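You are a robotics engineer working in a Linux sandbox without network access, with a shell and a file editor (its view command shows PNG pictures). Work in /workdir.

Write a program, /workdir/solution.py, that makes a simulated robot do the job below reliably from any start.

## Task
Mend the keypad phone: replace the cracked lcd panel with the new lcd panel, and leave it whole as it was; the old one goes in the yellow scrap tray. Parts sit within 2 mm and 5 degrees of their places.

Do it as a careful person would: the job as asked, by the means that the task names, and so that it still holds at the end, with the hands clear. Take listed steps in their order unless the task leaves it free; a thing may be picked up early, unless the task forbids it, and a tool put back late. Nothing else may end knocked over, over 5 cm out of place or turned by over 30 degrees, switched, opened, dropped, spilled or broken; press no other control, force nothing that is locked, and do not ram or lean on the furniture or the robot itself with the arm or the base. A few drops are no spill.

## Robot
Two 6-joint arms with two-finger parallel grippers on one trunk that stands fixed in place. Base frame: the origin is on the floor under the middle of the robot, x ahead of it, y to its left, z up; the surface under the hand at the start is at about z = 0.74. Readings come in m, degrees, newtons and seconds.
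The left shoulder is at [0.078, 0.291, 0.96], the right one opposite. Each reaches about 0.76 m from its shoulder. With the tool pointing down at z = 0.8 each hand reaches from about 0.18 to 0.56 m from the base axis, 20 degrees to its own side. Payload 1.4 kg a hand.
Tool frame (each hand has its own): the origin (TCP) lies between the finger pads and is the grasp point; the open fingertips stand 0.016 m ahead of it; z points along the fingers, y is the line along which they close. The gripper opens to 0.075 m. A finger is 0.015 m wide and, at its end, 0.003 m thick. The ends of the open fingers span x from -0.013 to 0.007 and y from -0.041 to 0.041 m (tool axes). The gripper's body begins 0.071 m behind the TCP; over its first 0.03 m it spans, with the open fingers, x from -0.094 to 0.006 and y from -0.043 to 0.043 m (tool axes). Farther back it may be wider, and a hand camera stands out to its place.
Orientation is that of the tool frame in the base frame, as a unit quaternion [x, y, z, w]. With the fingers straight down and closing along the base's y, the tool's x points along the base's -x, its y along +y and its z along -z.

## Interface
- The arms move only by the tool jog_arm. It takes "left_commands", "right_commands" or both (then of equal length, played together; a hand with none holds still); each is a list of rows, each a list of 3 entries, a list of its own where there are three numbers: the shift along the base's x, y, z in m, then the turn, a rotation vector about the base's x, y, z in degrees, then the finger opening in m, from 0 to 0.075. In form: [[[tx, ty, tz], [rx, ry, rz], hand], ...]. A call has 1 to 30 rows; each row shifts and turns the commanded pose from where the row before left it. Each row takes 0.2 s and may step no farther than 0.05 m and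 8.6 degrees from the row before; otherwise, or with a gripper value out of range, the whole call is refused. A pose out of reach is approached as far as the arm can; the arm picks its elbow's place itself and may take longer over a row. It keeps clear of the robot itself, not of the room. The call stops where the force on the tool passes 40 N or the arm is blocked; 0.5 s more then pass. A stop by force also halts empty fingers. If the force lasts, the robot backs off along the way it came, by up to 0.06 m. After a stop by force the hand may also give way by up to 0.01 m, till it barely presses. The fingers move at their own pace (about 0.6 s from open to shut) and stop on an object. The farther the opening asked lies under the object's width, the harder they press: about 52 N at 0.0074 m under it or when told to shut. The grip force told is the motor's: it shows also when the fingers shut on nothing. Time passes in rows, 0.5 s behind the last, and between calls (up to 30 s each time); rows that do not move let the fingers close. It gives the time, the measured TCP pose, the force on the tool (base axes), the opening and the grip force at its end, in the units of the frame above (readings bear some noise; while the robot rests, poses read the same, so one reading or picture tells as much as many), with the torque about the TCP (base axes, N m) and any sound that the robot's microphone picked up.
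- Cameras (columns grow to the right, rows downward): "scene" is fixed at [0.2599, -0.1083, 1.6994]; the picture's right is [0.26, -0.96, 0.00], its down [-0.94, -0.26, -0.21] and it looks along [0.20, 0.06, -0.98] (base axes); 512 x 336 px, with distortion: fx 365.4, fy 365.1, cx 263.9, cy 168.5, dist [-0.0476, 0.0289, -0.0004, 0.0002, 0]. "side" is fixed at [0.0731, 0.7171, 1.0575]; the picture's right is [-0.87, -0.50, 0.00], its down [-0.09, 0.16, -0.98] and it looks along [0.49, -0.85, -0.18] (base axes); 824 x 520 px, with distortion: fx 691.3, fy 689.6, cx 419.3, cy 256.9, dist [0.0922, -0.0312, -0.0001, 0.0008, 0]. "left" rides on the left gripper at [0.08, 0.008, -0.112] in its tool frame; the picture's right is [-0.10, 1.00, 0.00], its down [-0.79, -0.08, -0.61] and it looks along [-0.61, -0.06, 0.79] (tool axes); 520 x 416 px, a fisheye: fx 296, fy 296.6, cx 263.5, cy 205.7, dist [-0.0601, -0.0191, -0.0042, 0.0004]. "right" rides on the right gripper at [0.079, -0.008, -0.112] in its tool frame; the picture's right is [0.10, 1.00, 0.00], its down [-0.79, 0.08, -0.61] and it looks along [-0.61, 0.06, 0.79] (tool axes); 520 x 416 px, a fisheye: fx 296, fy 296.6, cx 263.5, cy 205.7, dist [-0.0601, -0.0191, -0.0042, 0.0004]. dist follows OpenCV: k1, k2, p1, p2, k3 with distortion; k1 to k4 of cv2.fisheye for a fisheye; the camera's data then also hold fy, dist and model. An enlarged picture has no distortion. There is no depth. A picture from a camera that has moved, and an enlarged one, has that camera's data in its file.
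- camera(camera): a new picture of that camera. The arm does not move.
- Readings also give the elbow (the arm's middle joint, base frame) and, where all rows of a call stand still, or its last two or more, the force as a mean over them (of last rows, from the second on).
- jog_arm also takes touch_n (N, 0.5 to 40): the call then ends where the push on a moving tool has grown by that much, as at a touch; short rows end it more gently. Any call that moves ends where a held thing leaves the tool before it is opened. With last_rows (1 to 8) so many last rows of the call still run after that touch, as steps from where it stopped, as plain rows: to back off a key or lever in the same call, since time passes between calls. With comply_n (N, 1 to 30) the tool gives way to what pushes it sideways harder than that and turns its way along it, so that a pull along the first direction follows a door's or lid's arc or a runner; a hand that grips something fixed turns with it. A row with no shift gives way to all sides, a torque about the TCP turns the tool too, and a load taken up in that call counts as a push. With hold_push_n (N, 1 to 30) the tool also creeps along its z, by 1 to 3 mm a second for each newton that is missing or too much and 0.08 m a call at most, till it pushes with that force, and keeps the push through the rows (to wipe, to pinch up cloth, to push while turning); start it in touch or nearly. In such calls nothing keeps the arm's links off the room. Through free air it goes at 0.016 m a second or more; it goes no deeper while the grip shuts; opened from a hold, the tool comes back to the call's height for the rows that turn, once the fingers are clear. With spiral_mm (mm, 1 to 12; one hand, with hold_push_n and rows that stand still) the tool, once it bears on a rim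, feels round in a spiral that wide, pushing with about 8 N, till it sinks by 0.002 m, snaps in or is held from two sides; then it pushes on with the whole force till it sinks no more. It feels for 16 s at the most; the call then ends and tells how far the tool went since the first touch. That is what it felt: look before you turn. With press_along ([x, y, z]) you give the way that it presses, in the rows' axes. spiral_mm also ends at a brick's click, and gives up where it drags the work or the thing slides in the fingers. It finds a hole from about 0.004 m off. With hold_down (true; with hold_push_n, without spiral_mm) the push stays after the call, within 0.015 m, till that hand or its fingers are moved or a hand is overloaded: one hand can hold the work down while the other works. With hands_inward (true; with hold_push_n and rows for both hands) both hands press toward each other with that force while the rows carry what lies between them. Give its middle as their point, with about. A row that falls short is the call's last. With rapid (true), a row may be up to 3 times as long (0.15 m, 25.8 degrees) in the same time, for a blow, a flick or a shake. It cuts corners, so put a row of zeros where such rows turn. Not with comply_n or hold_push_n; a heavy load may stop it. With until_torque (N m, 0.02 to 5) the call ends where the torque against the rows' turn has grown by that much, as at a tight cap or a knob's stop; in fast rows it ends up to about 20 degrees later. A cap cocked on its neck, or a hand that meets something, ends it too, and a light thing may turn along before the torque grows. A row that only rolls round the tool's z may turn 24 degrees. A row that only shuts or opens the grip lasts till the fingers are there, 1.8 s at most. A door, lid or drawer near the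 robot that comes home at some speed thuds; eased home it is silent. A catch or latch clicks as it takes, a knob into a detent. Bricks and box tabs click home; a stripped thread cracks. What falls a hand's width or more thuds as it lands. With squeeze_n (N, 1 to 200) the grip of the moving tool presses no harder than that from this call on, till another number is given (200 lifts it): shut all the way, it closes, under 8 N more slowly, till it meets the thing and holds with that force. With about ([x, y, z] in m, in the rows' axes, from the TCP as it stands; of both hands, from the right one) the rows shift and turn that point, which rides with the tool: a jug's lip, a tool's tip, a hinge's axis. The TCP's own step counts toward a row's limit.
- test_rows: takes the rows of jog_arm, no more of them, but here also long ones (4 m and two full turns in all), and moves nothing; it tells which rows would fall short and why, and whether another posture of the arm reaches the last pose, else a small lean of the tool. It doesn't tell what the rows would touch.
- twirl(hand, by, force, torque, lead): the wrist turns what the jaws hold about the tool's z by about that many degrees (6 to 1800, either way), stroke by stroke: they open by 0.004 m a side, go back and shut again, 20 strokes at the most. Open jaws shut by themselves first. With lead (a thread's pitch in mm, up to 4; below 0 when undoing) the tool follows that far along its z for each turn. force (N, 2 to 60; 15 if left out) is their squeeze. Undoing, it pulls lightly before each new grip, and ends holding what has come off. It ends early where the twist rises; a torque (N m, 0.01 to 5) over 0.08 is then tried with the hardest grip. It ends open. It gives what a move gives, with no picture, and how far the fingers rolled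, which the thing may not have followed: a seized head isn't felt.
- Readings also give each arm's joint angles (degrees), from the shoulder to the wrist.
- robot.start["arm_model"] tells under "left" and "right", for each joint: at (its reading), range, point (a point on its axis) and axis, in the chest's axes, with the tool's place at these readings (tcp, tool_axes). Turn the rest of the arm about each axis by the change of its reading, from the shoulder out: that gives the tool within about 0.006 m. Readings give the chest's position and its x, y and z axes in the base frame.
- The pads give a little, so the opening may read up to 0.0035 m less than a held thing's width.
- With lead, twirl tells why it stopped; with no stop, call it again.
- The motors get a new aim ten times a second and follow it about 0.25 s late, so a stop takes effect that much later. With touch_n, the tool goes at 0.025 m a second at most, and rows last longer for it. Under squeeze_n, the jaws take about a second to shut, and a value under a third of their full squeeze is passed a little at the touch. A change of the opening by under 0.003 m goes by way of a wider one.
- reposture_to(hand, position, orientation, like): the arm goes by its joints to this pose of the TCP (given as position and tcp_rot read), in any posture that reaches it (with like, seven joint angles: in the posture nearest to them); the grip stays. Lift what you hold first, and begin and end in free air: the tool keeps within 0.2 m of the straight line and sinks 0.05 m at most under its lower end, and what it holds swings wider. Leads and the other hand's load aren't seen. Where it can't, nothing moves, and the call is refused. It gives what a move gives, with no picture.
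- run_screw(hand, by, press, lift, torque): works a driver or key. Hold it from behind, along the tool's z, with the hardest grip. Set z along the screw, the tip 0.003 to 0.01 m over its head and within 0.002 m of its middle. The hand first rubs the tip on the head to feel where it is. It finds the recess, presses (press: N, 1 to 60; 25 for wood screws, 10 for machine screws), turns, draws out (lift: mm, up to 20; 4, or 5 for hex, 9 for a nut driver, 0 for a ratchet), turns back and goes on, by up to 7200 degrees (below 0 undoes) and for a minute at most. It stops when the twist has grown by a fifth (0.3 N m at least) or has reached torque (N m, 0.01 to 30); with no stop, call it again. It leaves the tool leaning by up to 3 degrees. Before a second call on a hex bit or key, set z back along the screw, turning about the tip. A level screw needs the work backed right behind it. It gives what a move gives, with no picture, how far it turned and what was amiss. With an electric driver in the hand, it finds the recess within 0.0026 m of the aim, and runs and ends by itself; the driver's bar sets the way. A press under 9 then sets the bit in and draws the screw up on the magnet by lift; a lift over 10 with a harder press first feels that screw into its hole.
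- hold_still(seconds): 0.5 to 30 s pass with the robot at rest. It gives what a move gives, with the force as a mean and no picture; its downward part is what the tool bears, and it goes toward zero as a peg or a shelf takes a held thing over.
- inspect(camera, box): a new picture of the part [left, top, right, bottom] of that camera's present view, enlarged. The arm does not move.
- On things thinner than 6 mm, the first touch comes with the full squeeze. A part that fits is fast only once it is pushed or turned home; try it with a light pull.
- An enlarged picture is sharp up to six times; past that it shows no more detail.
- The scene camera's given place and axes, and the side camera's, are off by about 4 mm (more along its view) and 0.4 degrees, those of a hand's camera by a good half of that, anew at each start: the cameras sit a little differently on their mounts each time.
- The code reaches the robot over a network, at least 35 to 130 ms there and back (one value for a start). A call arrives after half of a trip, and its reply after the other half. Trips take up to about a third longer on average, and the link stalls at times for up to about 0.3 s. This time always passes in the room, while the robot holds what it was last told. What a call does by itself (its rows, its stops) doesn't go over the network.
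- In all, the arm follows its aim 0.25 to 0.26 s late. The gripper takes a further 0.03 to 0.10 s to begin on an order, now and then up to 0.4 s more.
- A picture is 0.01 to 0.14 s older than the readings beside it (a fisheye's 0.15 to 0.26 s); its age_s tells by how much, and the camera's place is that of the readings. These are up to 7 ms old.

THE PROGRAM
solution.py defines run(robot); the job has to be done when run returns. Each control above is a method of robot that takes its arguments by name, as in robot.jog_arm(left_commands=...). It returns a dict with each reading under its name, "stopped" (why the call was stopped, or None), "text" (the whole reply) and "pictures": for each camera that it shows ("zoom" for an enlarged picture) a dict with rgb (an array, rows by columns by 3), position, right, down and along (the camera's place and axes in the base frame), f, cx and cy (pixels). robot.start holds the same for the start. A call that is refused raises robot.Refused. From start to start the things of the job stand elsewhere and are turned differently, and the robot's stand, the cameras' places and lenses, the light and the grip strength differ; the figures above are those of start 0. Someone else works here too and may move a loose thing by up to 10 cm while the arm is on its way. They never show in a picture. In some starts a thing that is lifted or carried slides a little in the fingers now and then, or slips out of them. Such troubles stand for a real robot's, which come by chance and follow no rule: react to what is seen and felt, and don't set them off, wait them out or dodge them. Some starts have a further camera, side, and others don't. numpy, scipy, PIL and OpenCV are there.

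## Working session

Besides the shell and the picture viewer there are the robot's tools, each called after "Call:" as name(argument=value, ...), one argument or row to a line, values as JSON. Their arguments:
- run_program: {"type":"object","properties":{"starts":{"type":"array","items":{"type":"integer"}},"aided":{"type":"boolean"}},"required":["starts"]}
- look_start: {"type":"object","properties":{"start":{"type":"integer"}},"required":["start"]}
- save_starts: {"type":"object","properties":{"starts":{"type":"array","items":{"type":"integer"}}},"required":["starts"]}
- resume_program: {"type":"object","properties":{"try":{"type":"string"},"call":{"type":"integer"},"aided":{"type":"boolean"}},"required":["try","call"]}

Start 0 reads:
time: 0.0
left_position: [0.2995, 0.1498, 0.9612]
left_tcp_rot: [0.006, 1.0, 0.001, 0.004]
left_contact_force: [0.2, -0.7, 0.2]
left_moment: [0.0, -0.01, 0.03]
left_gripper_width: 0.075
left_grip_force: 0.1
left_joint angles: [28.2, 10.4, 0.0, 97.4, 71.8, 90.3, 27.5]
left_elbow: [0.1191, 0.2701, 1.2208]
right_position: [0.3216, -0.0846, 0.9616]
right_tcp_rot: [-0.008, 1.0, 0.0, 0.002]
right_contact_force: [-0.1, 0.7, -0.1]
right_moment: [0.03, 0.06, 0.0]
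right_gripper_width: 0.0745
right_grip_force: 0.1
right_joint angles: [35.3, 22.6, 0.0, 81.5, 75.7, 90.1, 34.4]
right_elbow: [0.1608, -0.2332, 1.2053]
chest position: [0.0, 0.0, 0.96]
chest axes: [[1.0, -0.0002, 0.0], [0.0002, 1.0, 0.0], [0.0, 0.0, 1.0]]
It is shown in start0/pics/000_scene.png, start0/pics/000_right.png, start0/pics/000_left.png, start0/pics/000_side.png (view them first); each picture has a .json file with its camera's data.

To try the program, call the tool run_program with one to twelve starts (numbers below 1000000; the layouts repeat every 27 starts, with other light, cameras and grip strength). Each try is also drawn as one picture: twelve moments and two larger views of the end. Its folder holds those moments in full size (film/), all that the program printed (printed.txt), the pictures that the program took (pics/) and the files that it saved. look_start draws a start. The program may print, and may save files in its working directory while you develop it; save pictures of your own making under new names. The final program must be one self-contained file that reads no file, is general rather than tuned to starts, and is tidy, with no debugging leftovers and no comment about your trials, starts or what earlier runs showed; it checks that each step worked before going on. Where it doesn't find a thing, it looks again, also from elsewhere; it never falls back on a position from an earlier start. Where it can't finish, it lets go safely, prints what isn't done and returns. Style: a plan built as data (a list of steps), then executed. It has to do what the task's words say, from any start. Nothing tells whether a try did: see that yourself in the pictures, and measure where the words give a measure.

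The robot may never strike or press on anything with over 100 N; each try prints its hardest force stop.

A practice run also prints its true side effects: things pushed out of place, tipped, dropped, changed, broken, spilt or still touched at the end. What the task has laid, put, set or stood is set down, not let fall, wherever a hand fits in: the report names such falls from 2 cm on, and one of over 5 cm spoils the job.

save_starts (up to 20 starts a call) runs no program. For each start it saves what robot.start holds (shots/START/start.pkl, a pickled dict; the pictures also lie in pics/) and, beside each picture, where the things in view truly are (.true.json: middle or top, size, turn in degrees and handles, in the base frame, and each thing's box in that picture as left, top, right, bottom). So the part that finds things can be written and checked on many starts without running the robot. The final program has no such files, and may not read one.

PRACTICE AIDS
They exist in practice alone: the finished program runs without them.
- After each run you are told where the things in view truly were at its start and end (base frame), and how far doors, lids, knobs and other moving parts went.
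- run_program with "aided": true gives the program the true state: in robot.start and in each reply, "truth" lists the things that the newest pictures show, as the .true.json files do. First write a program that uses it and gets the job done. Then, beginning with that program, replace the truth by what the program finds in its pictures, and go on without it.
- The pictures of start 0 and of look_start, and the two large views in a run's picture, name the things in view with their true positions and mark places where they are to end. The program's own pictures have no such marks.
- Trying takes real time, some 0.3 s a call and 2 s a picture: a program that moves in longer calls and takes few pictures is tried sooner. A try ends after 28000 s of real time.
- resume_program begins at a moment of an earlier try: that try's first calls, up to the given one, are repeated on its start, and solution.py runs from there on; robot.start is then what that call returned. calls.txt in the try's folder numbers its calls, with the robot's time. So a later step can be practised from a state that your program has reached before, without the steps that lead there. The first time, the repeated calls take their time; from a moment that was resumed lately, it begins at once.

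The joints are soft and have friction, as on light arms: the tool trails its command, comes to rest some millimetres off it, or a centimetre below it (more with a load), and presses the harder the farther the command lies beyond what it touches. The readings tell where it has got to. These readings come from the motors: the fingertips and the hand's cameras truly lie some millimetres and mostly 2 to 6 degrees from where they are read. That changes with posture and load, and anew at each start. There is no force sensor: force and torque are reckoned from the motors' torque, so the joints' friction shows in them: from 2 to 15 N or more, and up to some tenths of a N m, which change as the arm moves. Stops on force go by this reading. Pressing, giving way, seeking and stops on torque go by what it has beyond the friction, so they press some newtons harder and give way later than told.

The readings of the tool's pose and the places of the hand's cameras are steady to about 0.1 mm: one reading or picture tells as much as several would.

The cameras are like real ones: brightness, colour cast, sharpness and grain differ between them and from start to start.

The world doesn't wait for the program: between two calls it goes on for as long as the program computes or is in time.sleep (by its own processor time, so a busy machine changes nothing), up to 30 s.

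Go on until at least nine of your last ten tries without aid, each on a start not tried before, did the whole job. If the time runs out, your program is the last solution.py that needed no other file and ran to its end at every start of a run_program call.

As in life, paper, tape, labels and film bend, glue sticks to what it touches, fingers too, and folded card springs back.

```bash
cd /workdir; ls -laR . | head -50; for f in start0/pics/*.json; do echo $f; cat $f; echo; done; nproc; free -g; python3 -c "import cv2, scipy, numpy; print(cv2.__version__, scipy.__version__, numpy.__version__)"; pip list 2>/dev/null
```

```text
.:
total 16
drwxr-xr-x  4 agent agent 4096 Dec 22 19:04 .
drwxr-xr-x 22 root  root  4096 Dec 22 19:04 ..
drwxr-xr-x  2 agent agent 4096 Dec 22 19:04 pics
drwxr-xr-x  3 agent agent 4096 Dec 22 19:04 start0

./pics:
total 8
drwxr-xr-x 2 agent agent 4096 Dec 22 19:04 .
drwxr-xr-x 4 agent agent 4096 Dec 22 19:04 ..

./start0:
total 12
drwxr-xr-x 3 agent agent 4096 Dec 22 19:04 .
drwxr-xr-x 4 agent agent 4096 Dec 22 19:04 ..
drwxr-xr-x 2 agent agent 4096 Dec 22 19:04 pics

./start0/pics:
total 1392
drwxr-xr-x 2 agent agent   4096 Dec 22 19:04 .
drwxr-xr-x 3 agent agent   4096 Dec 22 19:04 ..
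-rw-r--r-- 1 agent agent    276 Jan  1  1970 000_left.json
-rw-r--r-- 1 agent agent 274176 Jan  1  1970 000_left.png
-rw-r--r-- 1 agent agent    277 Jan  1  1970 000_right.json
-rw-r--r-- 1 agent agent 289751 Jan  1  1970 000_right.png
-rw-r--r-- 1 agent agent    278 Jan  1  1970 000_scene.json
-rw-r--r-- 1 agent agent 267668 Jan  1  1970 000_scene.png
-rw-r--r-- 1 agent agent    278 Jan  1  1970 000_side.json
-rw-r--r-- 1 agent agent 564500 Jan  1  1970 000_side.png
start0/pics/000_left.json
{"position": [0.2197, 0.1583, 1.0727], "right": [0.1104, 0.9939, 0.003], "down": [0.7797, -0.0885, 0.6199], "along": [0.6163, -0.0661, -0.7847], "f": 296.0, "cx": 263.5, "cy": 205.7, "fy": 296.6, "dist": [-0.0601, -0.0191, -0.0042, 0.0004], "model": "fisheye", "age_s": 0.231}
start0/pics/000_right.json
{"position": [0.2412, -0.0926, 1.0741], "right": [-0.1111, 0.9938, 0.0007], "down": [0.7834, 0.0872, 0.6154], "along": [0.6115, 0.0689, -0.7883], "f": 296.0, "cx": 263.5, "cy": 205.7, "fy": 296.6, "dist": [-0.0601, -0.0191, -0.0042, 0.0004], "model": "fisheye", "age_s": 0.239}
start0/pics/000_scene.json
{"position": [0.2599, -0.1083, 1.6994], "right": [0.2642, -0.9645, 0.0], "down": [-0.9432, -0.2583, -0.2091], "along": [0.2016, 0.0552, -0.9779], "f": 365.4, "cx": 263.9, "cy": 168.5, "fy": 365.1, "dist": [-0.0476, 0.0289, -0.0004, 0.0002, 0], "model": "radial", "age_s": 0.111}
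start0/pics/000_side.json
{"position": [0.0731, 0.7171, 1.0575], "right": [-0.8688, -0.4952, 0.0], "down": [-0.0896, 0.1571, -0.9835], "along": [0.4871, -0.8544, -0.1809], "f": 691.3, "cx": 419.3, "cy": 256.9, "fy": 689.6, "dist": [0.0922, -0.0312, -0.0001, 0.0008, 0], "model": "radial", "age_s": 0.073}
2
               total        used        free      shared  buff/cache   available
Mem:               3           0           3           0           0           3
Swap:              0           0           0
4.12.0 1.16.1 2.3.5
```

View /workdir/start0/pics/000_scene.png

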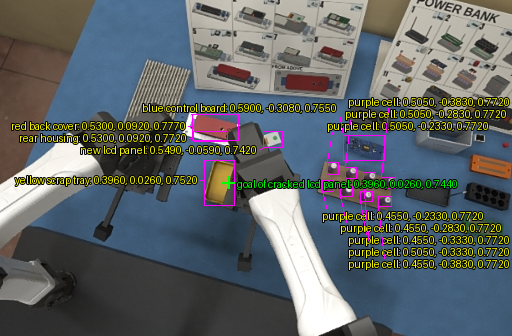

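View /workdir/start0/pics/000_right.png

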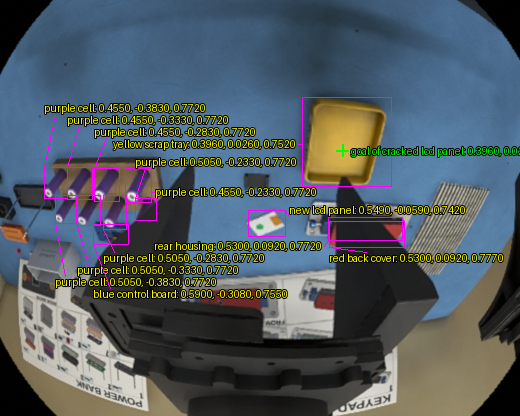

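View /workdir/start0/pics/000_left.png

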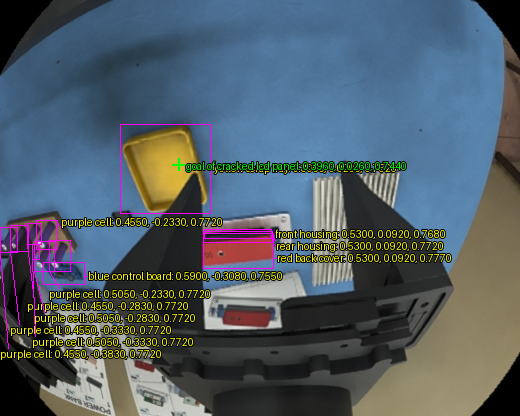

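View /workdir/start0/pics/000_side.png

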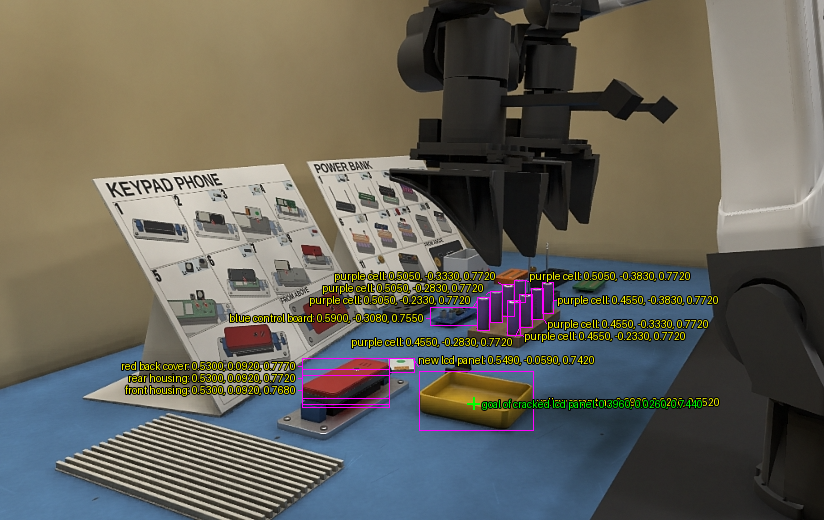

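Call:
save_starts(
  starts=[0,1,2,3,4,5,6,7,8,9,10,11,12,13],
)

```text
shots/0: start.pkl, pics/000_scene.true.json, pics/000_right.true.json, pics/000_left.true.json, pics/000_side.true.json
shots/1: start.pkl, pics/000_scene.true.json, pics/000_right.true.json, pics/000_left.true.json, pics/000_side.true.json
shots/2: start.pkl, pics/000_scene.true.json, pics/000_right.true.json, pics/000_left.true.json, pics/000_side.true.json
shots/3: start.pkl, pics/000_scene.true.json, pics/000_right.true.json, pics/000_left.true.json, pics/000_side.true.json
shots/4: start.pkl, pics/000_scene.true.json, pics/000_right.true.json, pics/000_left.true.json, pics/000_side.true.json
shots/5: start.pkl, pics/000_scene.true.json, pics/000_right.true.json, pics/000_left.true.json, pics/000_side.true.json
shots/6: start.pkl, pics/000_scene.true.json, pics/000_right.true.json, pics/000_left.true.json, pics/000_side.true.json
shots/7: start.pkl, pics/000_scene.true.json, pics/000_right.true.json, pics/000_left.true.json, pics/000_side.true.json
shots/8: start.pkl, pics/000_scene.true.json, pics/000_right.true.json, pics/000_left.true.json, pics/000_side.true.json
shots/9: start.pkl, pics/000_scene.true.json, pics/000_right.true.json, pics/000_left.true.json, pics/000_side.true.json
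shots/10: start.pkl, pics/000_scene.true.json, pics/000_right.true.json, pics/000_left.true.json, pics/000_side.true.json
shots/11: start.pkl, pics/000_scene.true.json, pics/000_right.true.json, pics/000_left.true.json, pics/000_side.true.json
shots/12: start.pkl, pics/000_scene.true.json, pics/000_right.true.json, pics/000_left.true.json, pics/000_side.true.json
shots/13: start.pkl, pics/000_scene.true.json, pics/000_right.true.json, pics/000_left.true.json, pics/000_side.true.json
```

```bash
cd /workdir; ls -R shots/0; for c in scene right left side; do echo $c; cat shots/0/pics/000_$c.true.json; echo; done; python3 -c "
import pickle
d=pickle.load(open('shots/0/start.pkl','rb'))
for k,v in d.items():
    if k=='pictures':
        for c,p in v.items():
            print(c,{a:(b if a!='rgb' else b.shape) for a,b in p.items()})
    else: print(k, repr(v))
"
```

```text
shots/0:
pics
start.pkl

shots/0/pics:
000_left.json
000_left.png
000_left.true.json
000_right.json
000_right.png
000_right.true.json
000_scene.json
000_scene.png
000_scene.true.json
000_side.json
000_side.png
000_side.true.json
scene
{"time_s": 0.0, "things": [{"name": "new lcd panel", "centre": [0.549, -0.059, 0.742], "size": [0.046, 0.035, 0.003], "yaw": -57.0, "tilt": 0, "foot_top_z": [0.74, 0.743], "box": [263, 131, 282, 147]}, {"name": "front housing", "centre": [0.53, 0.092, 0.768], "size": [0.114, 0.048, 0.008], "yaw": -90.0, "tilt": 0, "foot_top_z": [0.764, 0.772]}, {"name": "rear housing", "centre": [0.53, 0.092, 0.772], "size": [0.114, 0.048, 0.011], "yaw": -90.0, "tilt": 0, "foot_top_z": [0.767, 0.778], "box": [193, 131, 227, 141]}, {"name": "red back cover", "centre": [0.53, 0.092, 0.777], "size": [0.114, 0.048, 0.006], "yaw": -90.0, "tilt": 0, "foot_top_z": [0.774, 0.78], "box": [192, 114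, 238, 140]}, {"name": "scrap tray", "top": [0.396, 0.026, 0.744], "size": [0.104, 0.084], "yaw": 2.0}, {"name": "yellow scrap tray", "centre": [0.396, 0.026, 0.752], "size": [0.11, 0.09, 0.024], "yaw": 2.0, "tilt": 0, "foot_top_z": [0.74, 0.764], "box": [204, 160, 234, 205]}, {"name": "purple cell", "centre": [0.455, -0.233, 0.772], "size": [0.018, 0.018, 0.065], "yaw": 98.0, "tilt": 0, "foot_top_z": [0.74, 0.805], "box": [322, 180, 333, 191]}, {"name": "purple cell", "centre": [0.505, -0.233, 0.772], "size": [0.018, 0.018, 0.065], "yaw": -90.0, "tilt": 0, "foot_top_z": [0.74, 0.805], "box": [327, 162, 338, 174]}, {"name": "purple cell", "centre": [0.455, -0.283, 0.772], "size": [0.018, 0.018, 0.065], "yaw": 145.0, "tilt": 0, "foot_top_z": [0.74, 0.805], "box": [340, 186, 352, 196]}, {"name": "purple cell", "centre": [0.505, -0.283, 0.772], "size": [0.018, 0.018, 0.065], "yaw": -43.0, "tilt": 0, "foot_top_z": [0.74, 0.805], "box": [345, 167, 356, 178]}, {"name": "purple cell", "centre": [0.455, -0.333, 0.772], "size": [0.018, 0.018, 0.065], "yaw": -168.0, "tilt": 0, "foot_top_z": [0.74, 0.805], "box": [360, 191, 372, 201]}, {"name": "purple cell", "centre": [0.505, -0.333, 0.772], "size": [0.018, 0.018, 0.065], "yaw": 4.0, "tilt": 0, "foot_top_z": [0.74, 0.805], "box": [363, 172, 375, 183]}, {"name": "purple cell", "centre": [0.455, -0.383, 0.772], "size": [0.018, 0.018, 0.065], "yaw": -121.0, "tilt": 0, "foot_top_z": [0.74, 0.805], "box": [378, 196, 391, 206]}, {"name": "purple cell", "centre": [0.505, -0.383, 0.772], "size": [0.018, 0.018, 0.065], "yaw": 51.0, "tilt": 0, "foot_top_z": [0.74, 0.805], "box": [381, 177, 395, 188]}, {"name": "blue control board", "centre": [0.59, -0.308, 0.755], "size": [0.106, 0.043, 0.014], "yaw": -92.0, "tilt": 0, "foot_top_z": [0.748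, 0.762], "box": [343, 135, 384, 160]}]}
right
{"time_s": 0.0, "things": [{"name": "new lcd panel", "centre": [0.549, -0.059, 0.742], "size": [0.046, 0.035, 0.003], "yaw": -57.0, "tilt": 0, "foot_top_z": [0.74, 0.743], "box": [248, 210, 285, 236]}, {"name": "front housing", "centre": [0.53, 0.092, 0.768], "size": [0.114, 0.048, 0.008], "yaw": -90.0, "tilt": 0, "foot_top_z": [0.764, 0.772]}, {"name": "rear housing", "centre": [0.53, 0.092, 0.772], "size": [0.114, 0.048, 0.011], "yaw": -90.0, "tilt": 0, "foot_top_z": [0.767, 0.778], "box": [328, 217, 402, 240]}, {"name": "red back cover", "centre": [0.53, 0.092, 0.777], "size": [0.114, 0.048, 0.006], "yaw": -90.0, "tilt": 0, "foot_top_z": [0.774, 0.78], "box": [329, 221, 404, 247]}, {"name": "scrap tray", "top": [0.396, 0.026, 0.744], "size": [0.104, 0.084], "yaw": 2.0}, {"name": "yellow scrap tray", "centre": [0.396, 0.026, 0.752], "size": [0.11, 0.09, 0.024], "yaw": 2.0, "tilt": 0, "foot_top_z": [0.74, 0.764], "box": [302, 97, 391, 186]}, {"name": "purple cell", "centre": [0.455, -0.233, 0.772], "size": [0.018, 0.018, 0.065], "yaw": 98.0, "tilt": 0, "foot_top_z": [0.74, 0.805], "box": [125, 168, 151, 202]}, {"name": "purple cell", "centre": [0.505, -0.233, 0.772], "size": [0.018, 0.018, 0.065], "yaw": -90.0, "tilt": 0, "foot_top_z": [0.74, 0.805], "box": [135, 198, 156, 220]}, {"name": "purple cell", "centre": [0.455, -0.283, 0.772], "size": [0.018, 0.018, 0.065], "yaw": 145.0, "tilt": 0, "foot_top_z": [0.74, 0.805], "box": [94, 168, 119, 201]}, {"name": "purple cell", "centre": [0.505, -0.283, 0.772], "size": [0.018, 0.018, 0.065], "yaw": -43.0, "tilt": 0, "foot_top_z": [0.74, 0.805], "box": [103, 195, 126, 229]}, {"name": "purple cell", "centre": [0.455, -0.333, 0.772], "size": [0.018, 0.018, 0.065], "yaw": -168.0, "tilt":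 0, "foot_top_z": [0.74, 0.805], "box": [67, 167, 92, 199]}, {"name": "purple cell", "centre": [0.505, -0.333, 0.772], "size": [0.018, 0.018, 0.065], "yaw": 4.0, "tilt": 0, "foot_top_z": [0.74, 0.805], "box": [77, 195, 100, 225]}, {"name": "purple cell", "centre": [0.455, -0.383, 0.772], "size": [0.018, 0.018, 0.065], "yaw": -121.0, "tilt": 0, "foot_top_z": [0.74, 0.805], "box": [44, 167, 67, 198]}, {"name": "purple cell", "centre": [0.505, -0.383, 0.772], "size": [0.018, 0.018, 0.065], "yaw": 51.0, "tilt": 0, "foot_top_z": [0.74, 0.805], "box": [55, 195, 76, 223]}, {"name": "blue control board", "centre": [0.59, -0.308, 0.755], "size": [0.106, 0.043, 0.014], "yaw": -92.0, "tilt": 0, "foot_top_z": [0.748, 0.762], "box": [93, 224, 128, 244]}]}
left
{"time_s": 0.0, "things": [{"name": "new lcd panel", "centre": [0.549, -0.059, 0.742], "size": [0.046, 0.035, 0.003], "yaw": -57.0, "tilt": 0, "foot_top_z": [0.74, 0.743]}, {"name": "front housing", "centre": [0.53, 0.092, 0.768], "size": [0.114, 0.048, 0.008], "yaw": -90.0, "tilt": 0, "foot_top_z": [0.764, 0.772], "box": [204, 229, 271, 238]}, {"name": "rear housing", "centre": [0.53, 0.092, 0.772], "size": [0.114, 0.048, 0.011], "yaw": -90.0, "tilt": 0, "foot_top_z": [0.767, 0.778], "box": [203, 231, 272, 242]}, {"name": "red back cover", "centre": [0.53, 0.092, 0.777], "size": [0.114, 0.048, 0.006], "yaw": -90.0, "tilt": 0, "foot_top_z": [0.774, 0.78], "box": [203, 233, 273, 268]}, {"name": "scrap tray", "top": [0.396, 0.026, 0.744], "size": [0.104, 0.084], "yaw": 2.0}, {"name": "yellow scrap tray", "centre": [0.396, 0.026, 0.752], "size": [0.11, 0.09, 0.024], "yaw": 2.0, "tilt": 0, "foot_top_z": [0.74, 0.764], "box": [120, 124, 210, 213]}, {"name": "purple cell", "centre": [0.455, -0.233, 0.772], "size": [0.018, 0.018, 0.065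], "yaw": 98.0, "tilt": 0, "foot_top_z": [0.74, 0.805], "box": [36, 220, 57, 249]}, {"name": "purple cell", "centre": [0.505, -0.233, 0.772], "size": [0.018, 0.018, 0.065], "yaw": -90.0, "tilt": 0, "foot_top_z": [0.74, 0.805], "box": [49, 240, 70, 271]}, {"name": "purple cell", "centre": [0.455, -0.283, 0.772], "size": [0.018, 0.018, 0.065], "yaw": 145.0, "tilt": 0, "foot_top_z": [0.74, 0.805], "box": [27, 223, 41, 244]}, {"name": "purple cell", "centre": [0.505, -0.283, 0.772], "size": [0.018, 0.018, 0.065], "yaw": -43.0, "tilt": 0, "foot_top_z": [0.74, 0.805], "box": [34, 241, 54, 271]}, {"name": "purple cell", "centre": [0.455, -0.333, 0.772], "size": [0.018, 0.018, 0.065], "yaw": -168.0, "tilt": 0, "foot_top_z": [0.74, 0.805], "box": [10, 225, 28, 251]}, {"name": "purple cell", "centre": [0.505, -0.333, 0.772], "size": [0.018, 0.018, 0.065], "yaw": 4.0, "tilt": 0, "foot_top_z": [0.74, 0.805], "box": [32, 244, 39, 259]}, {"name": "purple cell", "centre": [0.455, -0.383, 0.772], "size": [0.018, 0.018, 0.065], "yaw": -121.0, "tilt": 0, "foot_top_z": [0.74, 0.805], "box": [0, 227, 17, 252]}, {"name": "purple cell", "centre": [0.505, -0.383, 0.772], "size": [0.018, 0.018, 0.065], "yaw": 51.0, "tilt": 0, "foot_top_z": [0.74, 0.805]}, {"name": "blue control board", "centre": [0.59, -0.308, 0.755], "size": [0.106, 0.043, 0.014], "yaw": -92.0, "tilt": 0, "foot_top_z": [0.748, 0.762], "box": [43, 262, 84, 284]}]}
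side
{"time_s": 0.0, "things": [{"name": "new lcd panel", "centre": [0.549, -0.059, 0.742], "size": [0.046, 0.035, 0.003], "yaw": -57.0, "tilt": 0, "foot_top_z": [0.74, 0.743], "box": [389, 358, 414, 372]}, {"name": "front housing", "centre": [0.53, 0.092, 0.768], "size": [0.114, 0.048, 0.008], "yaw": -90.0, "tilt": 0, "foot_top_z": [0.764, 0.772], "box": [302, 375, 389, 407]}, {"name": "rear housing", "centre": [0.53, 0.092, 0.772], "size": [0.114, 0.048, 0.011], "yaw": -90.0, "tilt": 0, "foot_top_z": [0.767, 0.778], "box": [302, 369, 389, 404]}, {"name": "red back cover", "centre": [0.53, 0.092, 0.777], "size": [0.114, 0.048, 0.006], "yaw": -90.0, "tilt": 0, "foot_top_z": [0.774, 0.78], "box": [302, 358, 389, 398]}, {"name": "scrap tray", "top": [0.396, 0.026, 0.744], "size": [0.104, 0.084], "yaw": 2.0}, {"name": "yellow scrap tray", "centre": [0.396, 0.026, 0.752], "size": [0.11, 0.09, 0.024], "yaw": 2.0, "tilt": 0, "foot_top_z": [0.74, 0.764], "box": [419, 371, 533, 430]}, {"name": "purple cell", "centre": [0.455, -0.233, 0.772], "size": [0.018, 0.018, 0.065], "yaw": 98.0, "tilt": 0, "foot_top_z": [0.74, 0.805], "box": [507, 300, 520, 335]}, {"name": "purple cell", "centre": [0.505, -0.233, 0.772], "size": [0.018, 0.018, 0.065], "yaw": -90.0, "tilt": 0, "foot_top_z": [0.74, 0.805], "box": [477, 297, 489, 330]}, {"name": "purple cell", "centre": [0.455, -0.283, 0.772], "size": [0.018, 0.018, 0.065], "yaw": 145.0, "tilt": 0, "foot_top_z": [0.74, 0.805], "box": [519, 294, 532, 327]}, {"name": "purple cell", "centre": [0.505, -0.283, 0.772], "size": [0.018, 0.018, 0.065], "yaw": -43.0, "tilt": 0, "foot_top_z": [0.74, 0.805], "box": [490, 291, 502, 322]}, {"name": "purple cell", "centre": [0.455, -0.333, 0.772], "size": [0.018, 0.018, 0.065], "yaw": -168.0, "tilt": 0, "foot_top_z":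 [0.74, 0.805], "box": [531, 288, 543, 319]}, {"name": "purple cell", "centre": [0.505, -0.333, 0.772], "size": [0.018, 0.018, 0.065], "yaw": 4.0, "tilt": 0, "foot_top_z": [0.74, 0.805], "box": [502, 284, 514, 316]}, {"name": "purple cell", "centre": [0.455, -0.383, 0.772], "size": [0.018, 0.018, 0.065], "yaw": -121.0, "tilt": 0, "foot_top_z": [0.74, 0.805], "box": [542, 282, 553, 313]}, {"name": "purple cell", "centre": [0.505, -0.383, 0.772], "size": [0.018, 0.018, 0.065], "yaw": 51.0, "tilt": 0, "foot_top_z": [0.74, 0.805], "box": [514, 280, 525, 302]}, {"name": "blue control board", "centre": [0.59, -0.308, 0.755], "size": [0.106, 0.043, 0.014], "yaw": -92.0, "tilt": 0, "foot_top_z": [0.748, 0.762], "box": [430, 307, 477, 325]}]}
stopped None
text 'time: 0.0\nleft_position: [0.2995, 0.1498, 0.9612]\nleft_tcp_rot: [0.006, 1.0, 0.001, 0.004]\nleft_contact_force: [0.2, -0.7, 0.2]\nleft_moment: [0.0, -0.01, 0.03]\nleft_gripper_width: 0.075\nleft_grip_force: 0.1\nleft_joint angles: [28.2, 10.4, 0.0, 97.4, 71.8, 90.3, 27.5]\nleft_elbow: [0.1191, 0.2701, 1.2208]\nright_position: [0.3216, -0.0846, 0.9616]\nright_tcp_rot: [-0.008, 1.0, 0.0, 0.002]\nright_contact_force: [-0.1, 0.7, -0.1]\nright_moment: [0.03, 0.06, 0.0]\nright_gripper_width: 0.0745\nright_grip_force: 0.1\nright_joint angles: [35.3, 22.6, 0.0, 81.5, 75.7, 90.1, 34.4]\nright_elbow: [0.1608, -0.2332, 1.2053]\nchest position: [0.0, 0.0, 0.96]\nchest axes: [[1.0, -0.0002, 0.0], [0.0002, 1.0, 0.0], [0.0, 0.0, 1.0]]'
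time 0.0
left_position [0.2995, 0.1498, 0.9612]
left_tcp_rot [0.006, 1.0, 0.001, 0.004]
left_contact_force [0.2, -0.7, 0.2]
left_moment [0.0, -0.01, 0.03]
left_gripper_width 0.075
left_grip_force 0.1
left_joint angles [28.2, 10.4, 0.0, 97.4, 71.8, 90.3, 27.5]
left_elbow [0.1191, 0.2701, 1.2208]
right_position [0.3216, -0.0846, 0.9616]
right_tcp_rot [-0.008, 1.0, 0.0, 0.002]
right_contact_force [-0.1, 0.7, -0.1]
right_moment [0.03, 0.06, 0.0]
right_gripper_width 0.0745
right_grip_force 0.1
right_joint angles [35.3, 22.6, 0.0, 81.5, 75.7, 90.1, 34.4]
right_elbow [0.1608, -0.2332, 1.2053]
chest position [0.0, 0.0, 0.96]
chest axes [[1.0, -0.0002, 0.0], [0.0002, 1.0, 0.0], [0.0, 0.0, 1.0]]
scene {'position': array([ 0.2599, -0.1083,  1.6994]), 'right': array([ 0.2642, -0.9645,  0.    ]), 'down': array([-0.9432, -0.2583, -0.2091]), 'along': array([ 0.2016,  0.0552, -0.9779]), 'f': 365.4, 'cx': 263.9, 'cy': 168.5, 'fy': 365.1, 'dist': array([-0.0476,  0.0289, -0.0004,  0.0002,  0.    ]), 'model': 'radial', 'age_s': 0.111, 'rgb': (336, 512, 3)}
right {'position': array([ 0.2412, -0.0926,  1.0741]), 'right': array([-1.111e-01,  9.938e-01,  7.000e-04]), 'down': array([0.7834, 0.0872, 0.6154]), 'along': array([ 0.6115,  0.0689, -0.7883]), 'f': 296.0, 'cx': 263.5, 'cy': 205.7, 'fy': 296.6, 'dist': array([-0.0601, -0.0191, -0.0042,  0.0004]), 'model': 'fisheye', 'age_s': 0.239, 'rgb': (416, 520, 3)}
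left {'position': array([0.2197, 0.1583, 1.0727]), 'right': array([0.1104, 0.9939, 0.003 ]), 'down': array([ 0.7797, -0.0885,  0.6199]), 'along': array([ 0.6163, -0.0661, -0.7847]), 'f': 296.0, 'cx': 263.5, 'cy': 205.7, 'fy': 296.6, 'dist': array([-0.0601, -0.0191, -0.0042,  0.0004]), 'model': 'fisheye', 'age_s': 0.231, 'rgb': (416, 520, 3)}
side {'position': array([0.0731, 0.7171, 1.0575]), 'right': array([-0.8688, -0.4952,  0.    ]), 'down': array([-0.0896,  0.1571, -0.9835]), 'along': array([ 0.4871, -0.8544, -0.1809]), 'f': 691.3, 'cx': 419.3, 'cy': 256.9, 'fy': 689.6, 'dist': array([ 0.0922, -0.0312, -0.0001,  0.0008,  0.    ]), 'model': 'radial', 'age_s': 0.073, 'rgb': (520, 824, 3)}
arm_model {'left': {'at': [28.16, 10.36, 0.0, 97.42, 71.76, 90.3, 27.5], 'range': [[-148.0, 173.0], [-88.0, 118.0], [0.0, 0.0], [2.0, 175.0], [-88.0, 88.0], [2.0, 178.0], [-118.0, 118.0]], 'point': [[0.06, 0.3, -0.0409], [0.0776, 0.2905, 0.0], [0.0776, 0.2905, 0.0], [0.1195, 0.2681, 0.2597], [0.3413, 0.1494, 0.242], [0.3767, 0.1305, 0.1683], [0.3422, 0.1492, 0.1327]], 'axis': [[0.0, 0.0, -1.0], [0.4719, 0.8817, 0.0], [0.0, 0.0, 0.0], [0.4719, 0.8817, 0.0], [0.4719, 0.8817, 0.0], [0.8816, -0.4719, 0.008], [-0.0095, -0.0008, 1.0]], 'slides': [False, False, False, False, False, False, False], 'tcp': [0.2994, 0.1498, 0.0013], 'tool_axes': [[-0.9999, 0.0115, -0.0095], [0.0115, 0.9999, 0.001], [0.0095, 0.0008, -1.0]]}, 'right': {'at': [35.33, 22.62, 0.0, 81.49, 75.74, 90.12, 34.43], 'range': [[-148.0, 173.0], [-88.0, 118.0], [0.0, 0.0], [2.0, 175.0], [-88.0, 88.0], [2.0, 178.0], [-118.0, 118.0]], 'point': [[0.06, -0.3, -0.0409], [0.0763, -0.2884, 0.0], [0.0763, -0.2884, 0.0], [0.1591, -0.2297, 0.2437], [0.3649, -0.0839, 0.2422], [0.3973, -0.0609, 0.1683], [0.3652, -0.0838, 0.1329]], 'axis':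 [[0.0, 0.0, 1.0], [-0.5782, 0.8159, 0.0], [0.0, 0.0, 0.0], [-0.5782, 0.8159, 0.0], [-0.5782, 0.8159, 0.0], [-0.8159, -0.5782, -0.0026], [0.0033, -0.0001, -1.0]], 'slides': [False, False, False, False, False, False, False], 'tcp': [0.3217, -0.0845, 0.0017], 'tool_axes': [[-0.9999, -0.0156, -0.0033], [-0.0156, 0.9999, -0.0002], [0.0033, -0.0001, -1.0]]}}
```

Call:
save_starts(
  starts=[14,15,16,17,18,19,20,21,22,23,24,25,26],
)

```text
shots/14: start.pkl, pics/000_scene.true.json, pics/000_right.true.json, pics/000_left.true.json, pics/000_side.true.json
shots/15: start.pkl, pics/000_scene.true.json, pics/000_right.true.json, pics/000_left.true.json, pics/000_side.true.json
shots/16: start.pkl, pics/000_scene.true.json, pics/000_right.true.json, pics/000_left.true.json, pics/000_side.true.json
shots/17: start.pkl, pics/000_scene.true.json, pics/000_right.true.json, pics/000_left.true.json, pics/000_side.true.json
shots/18: start.pkl, pics/000_scene.true.json, pics/000_right.true.json, pics/000_left.true.json, pics/000_side.true.json
shots/19: start.pkl, pics/000_scene.true.json, pics/000_right.true.json, pics/000_left.true.json, pics/000_side.true.json
shots/20: start.pkl, pics/000_scene.true.json, pics/000_right.true.json, pics/000_left.true.json, pics/000_side.true.json
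shots/21: start.pkl, pics/000_scene.true.json, pics/000_right.true.json, pics/000_left.true.json, pics/000_side.true.json
shots/22: start.pkl, pics/000_scene.true.json, pics/000_right.true.json, pics/000_left.true.json, pics/000_side.true.json
shots/23: start.pkl, pics/000_scene.true.json, pics/000_right.true.json, pics/000_left.true.json, pics/000_side.true.json
shots/24: start.pkl, pics/000_scene.true.json, pics/000_right.true.json, pics/000_left.true.json, pics/000_side.true.json
shots/25: start.pkl, pics/000_scene.true.json, pics/000_right.true.json, pics/000_left.true.json, pics/000_side.true.json
shots/26: start.pkl, pics/000_scene.true.json, pics/000_right.true.json, pics/000_left.true.json, pics/000_side.true.json
```

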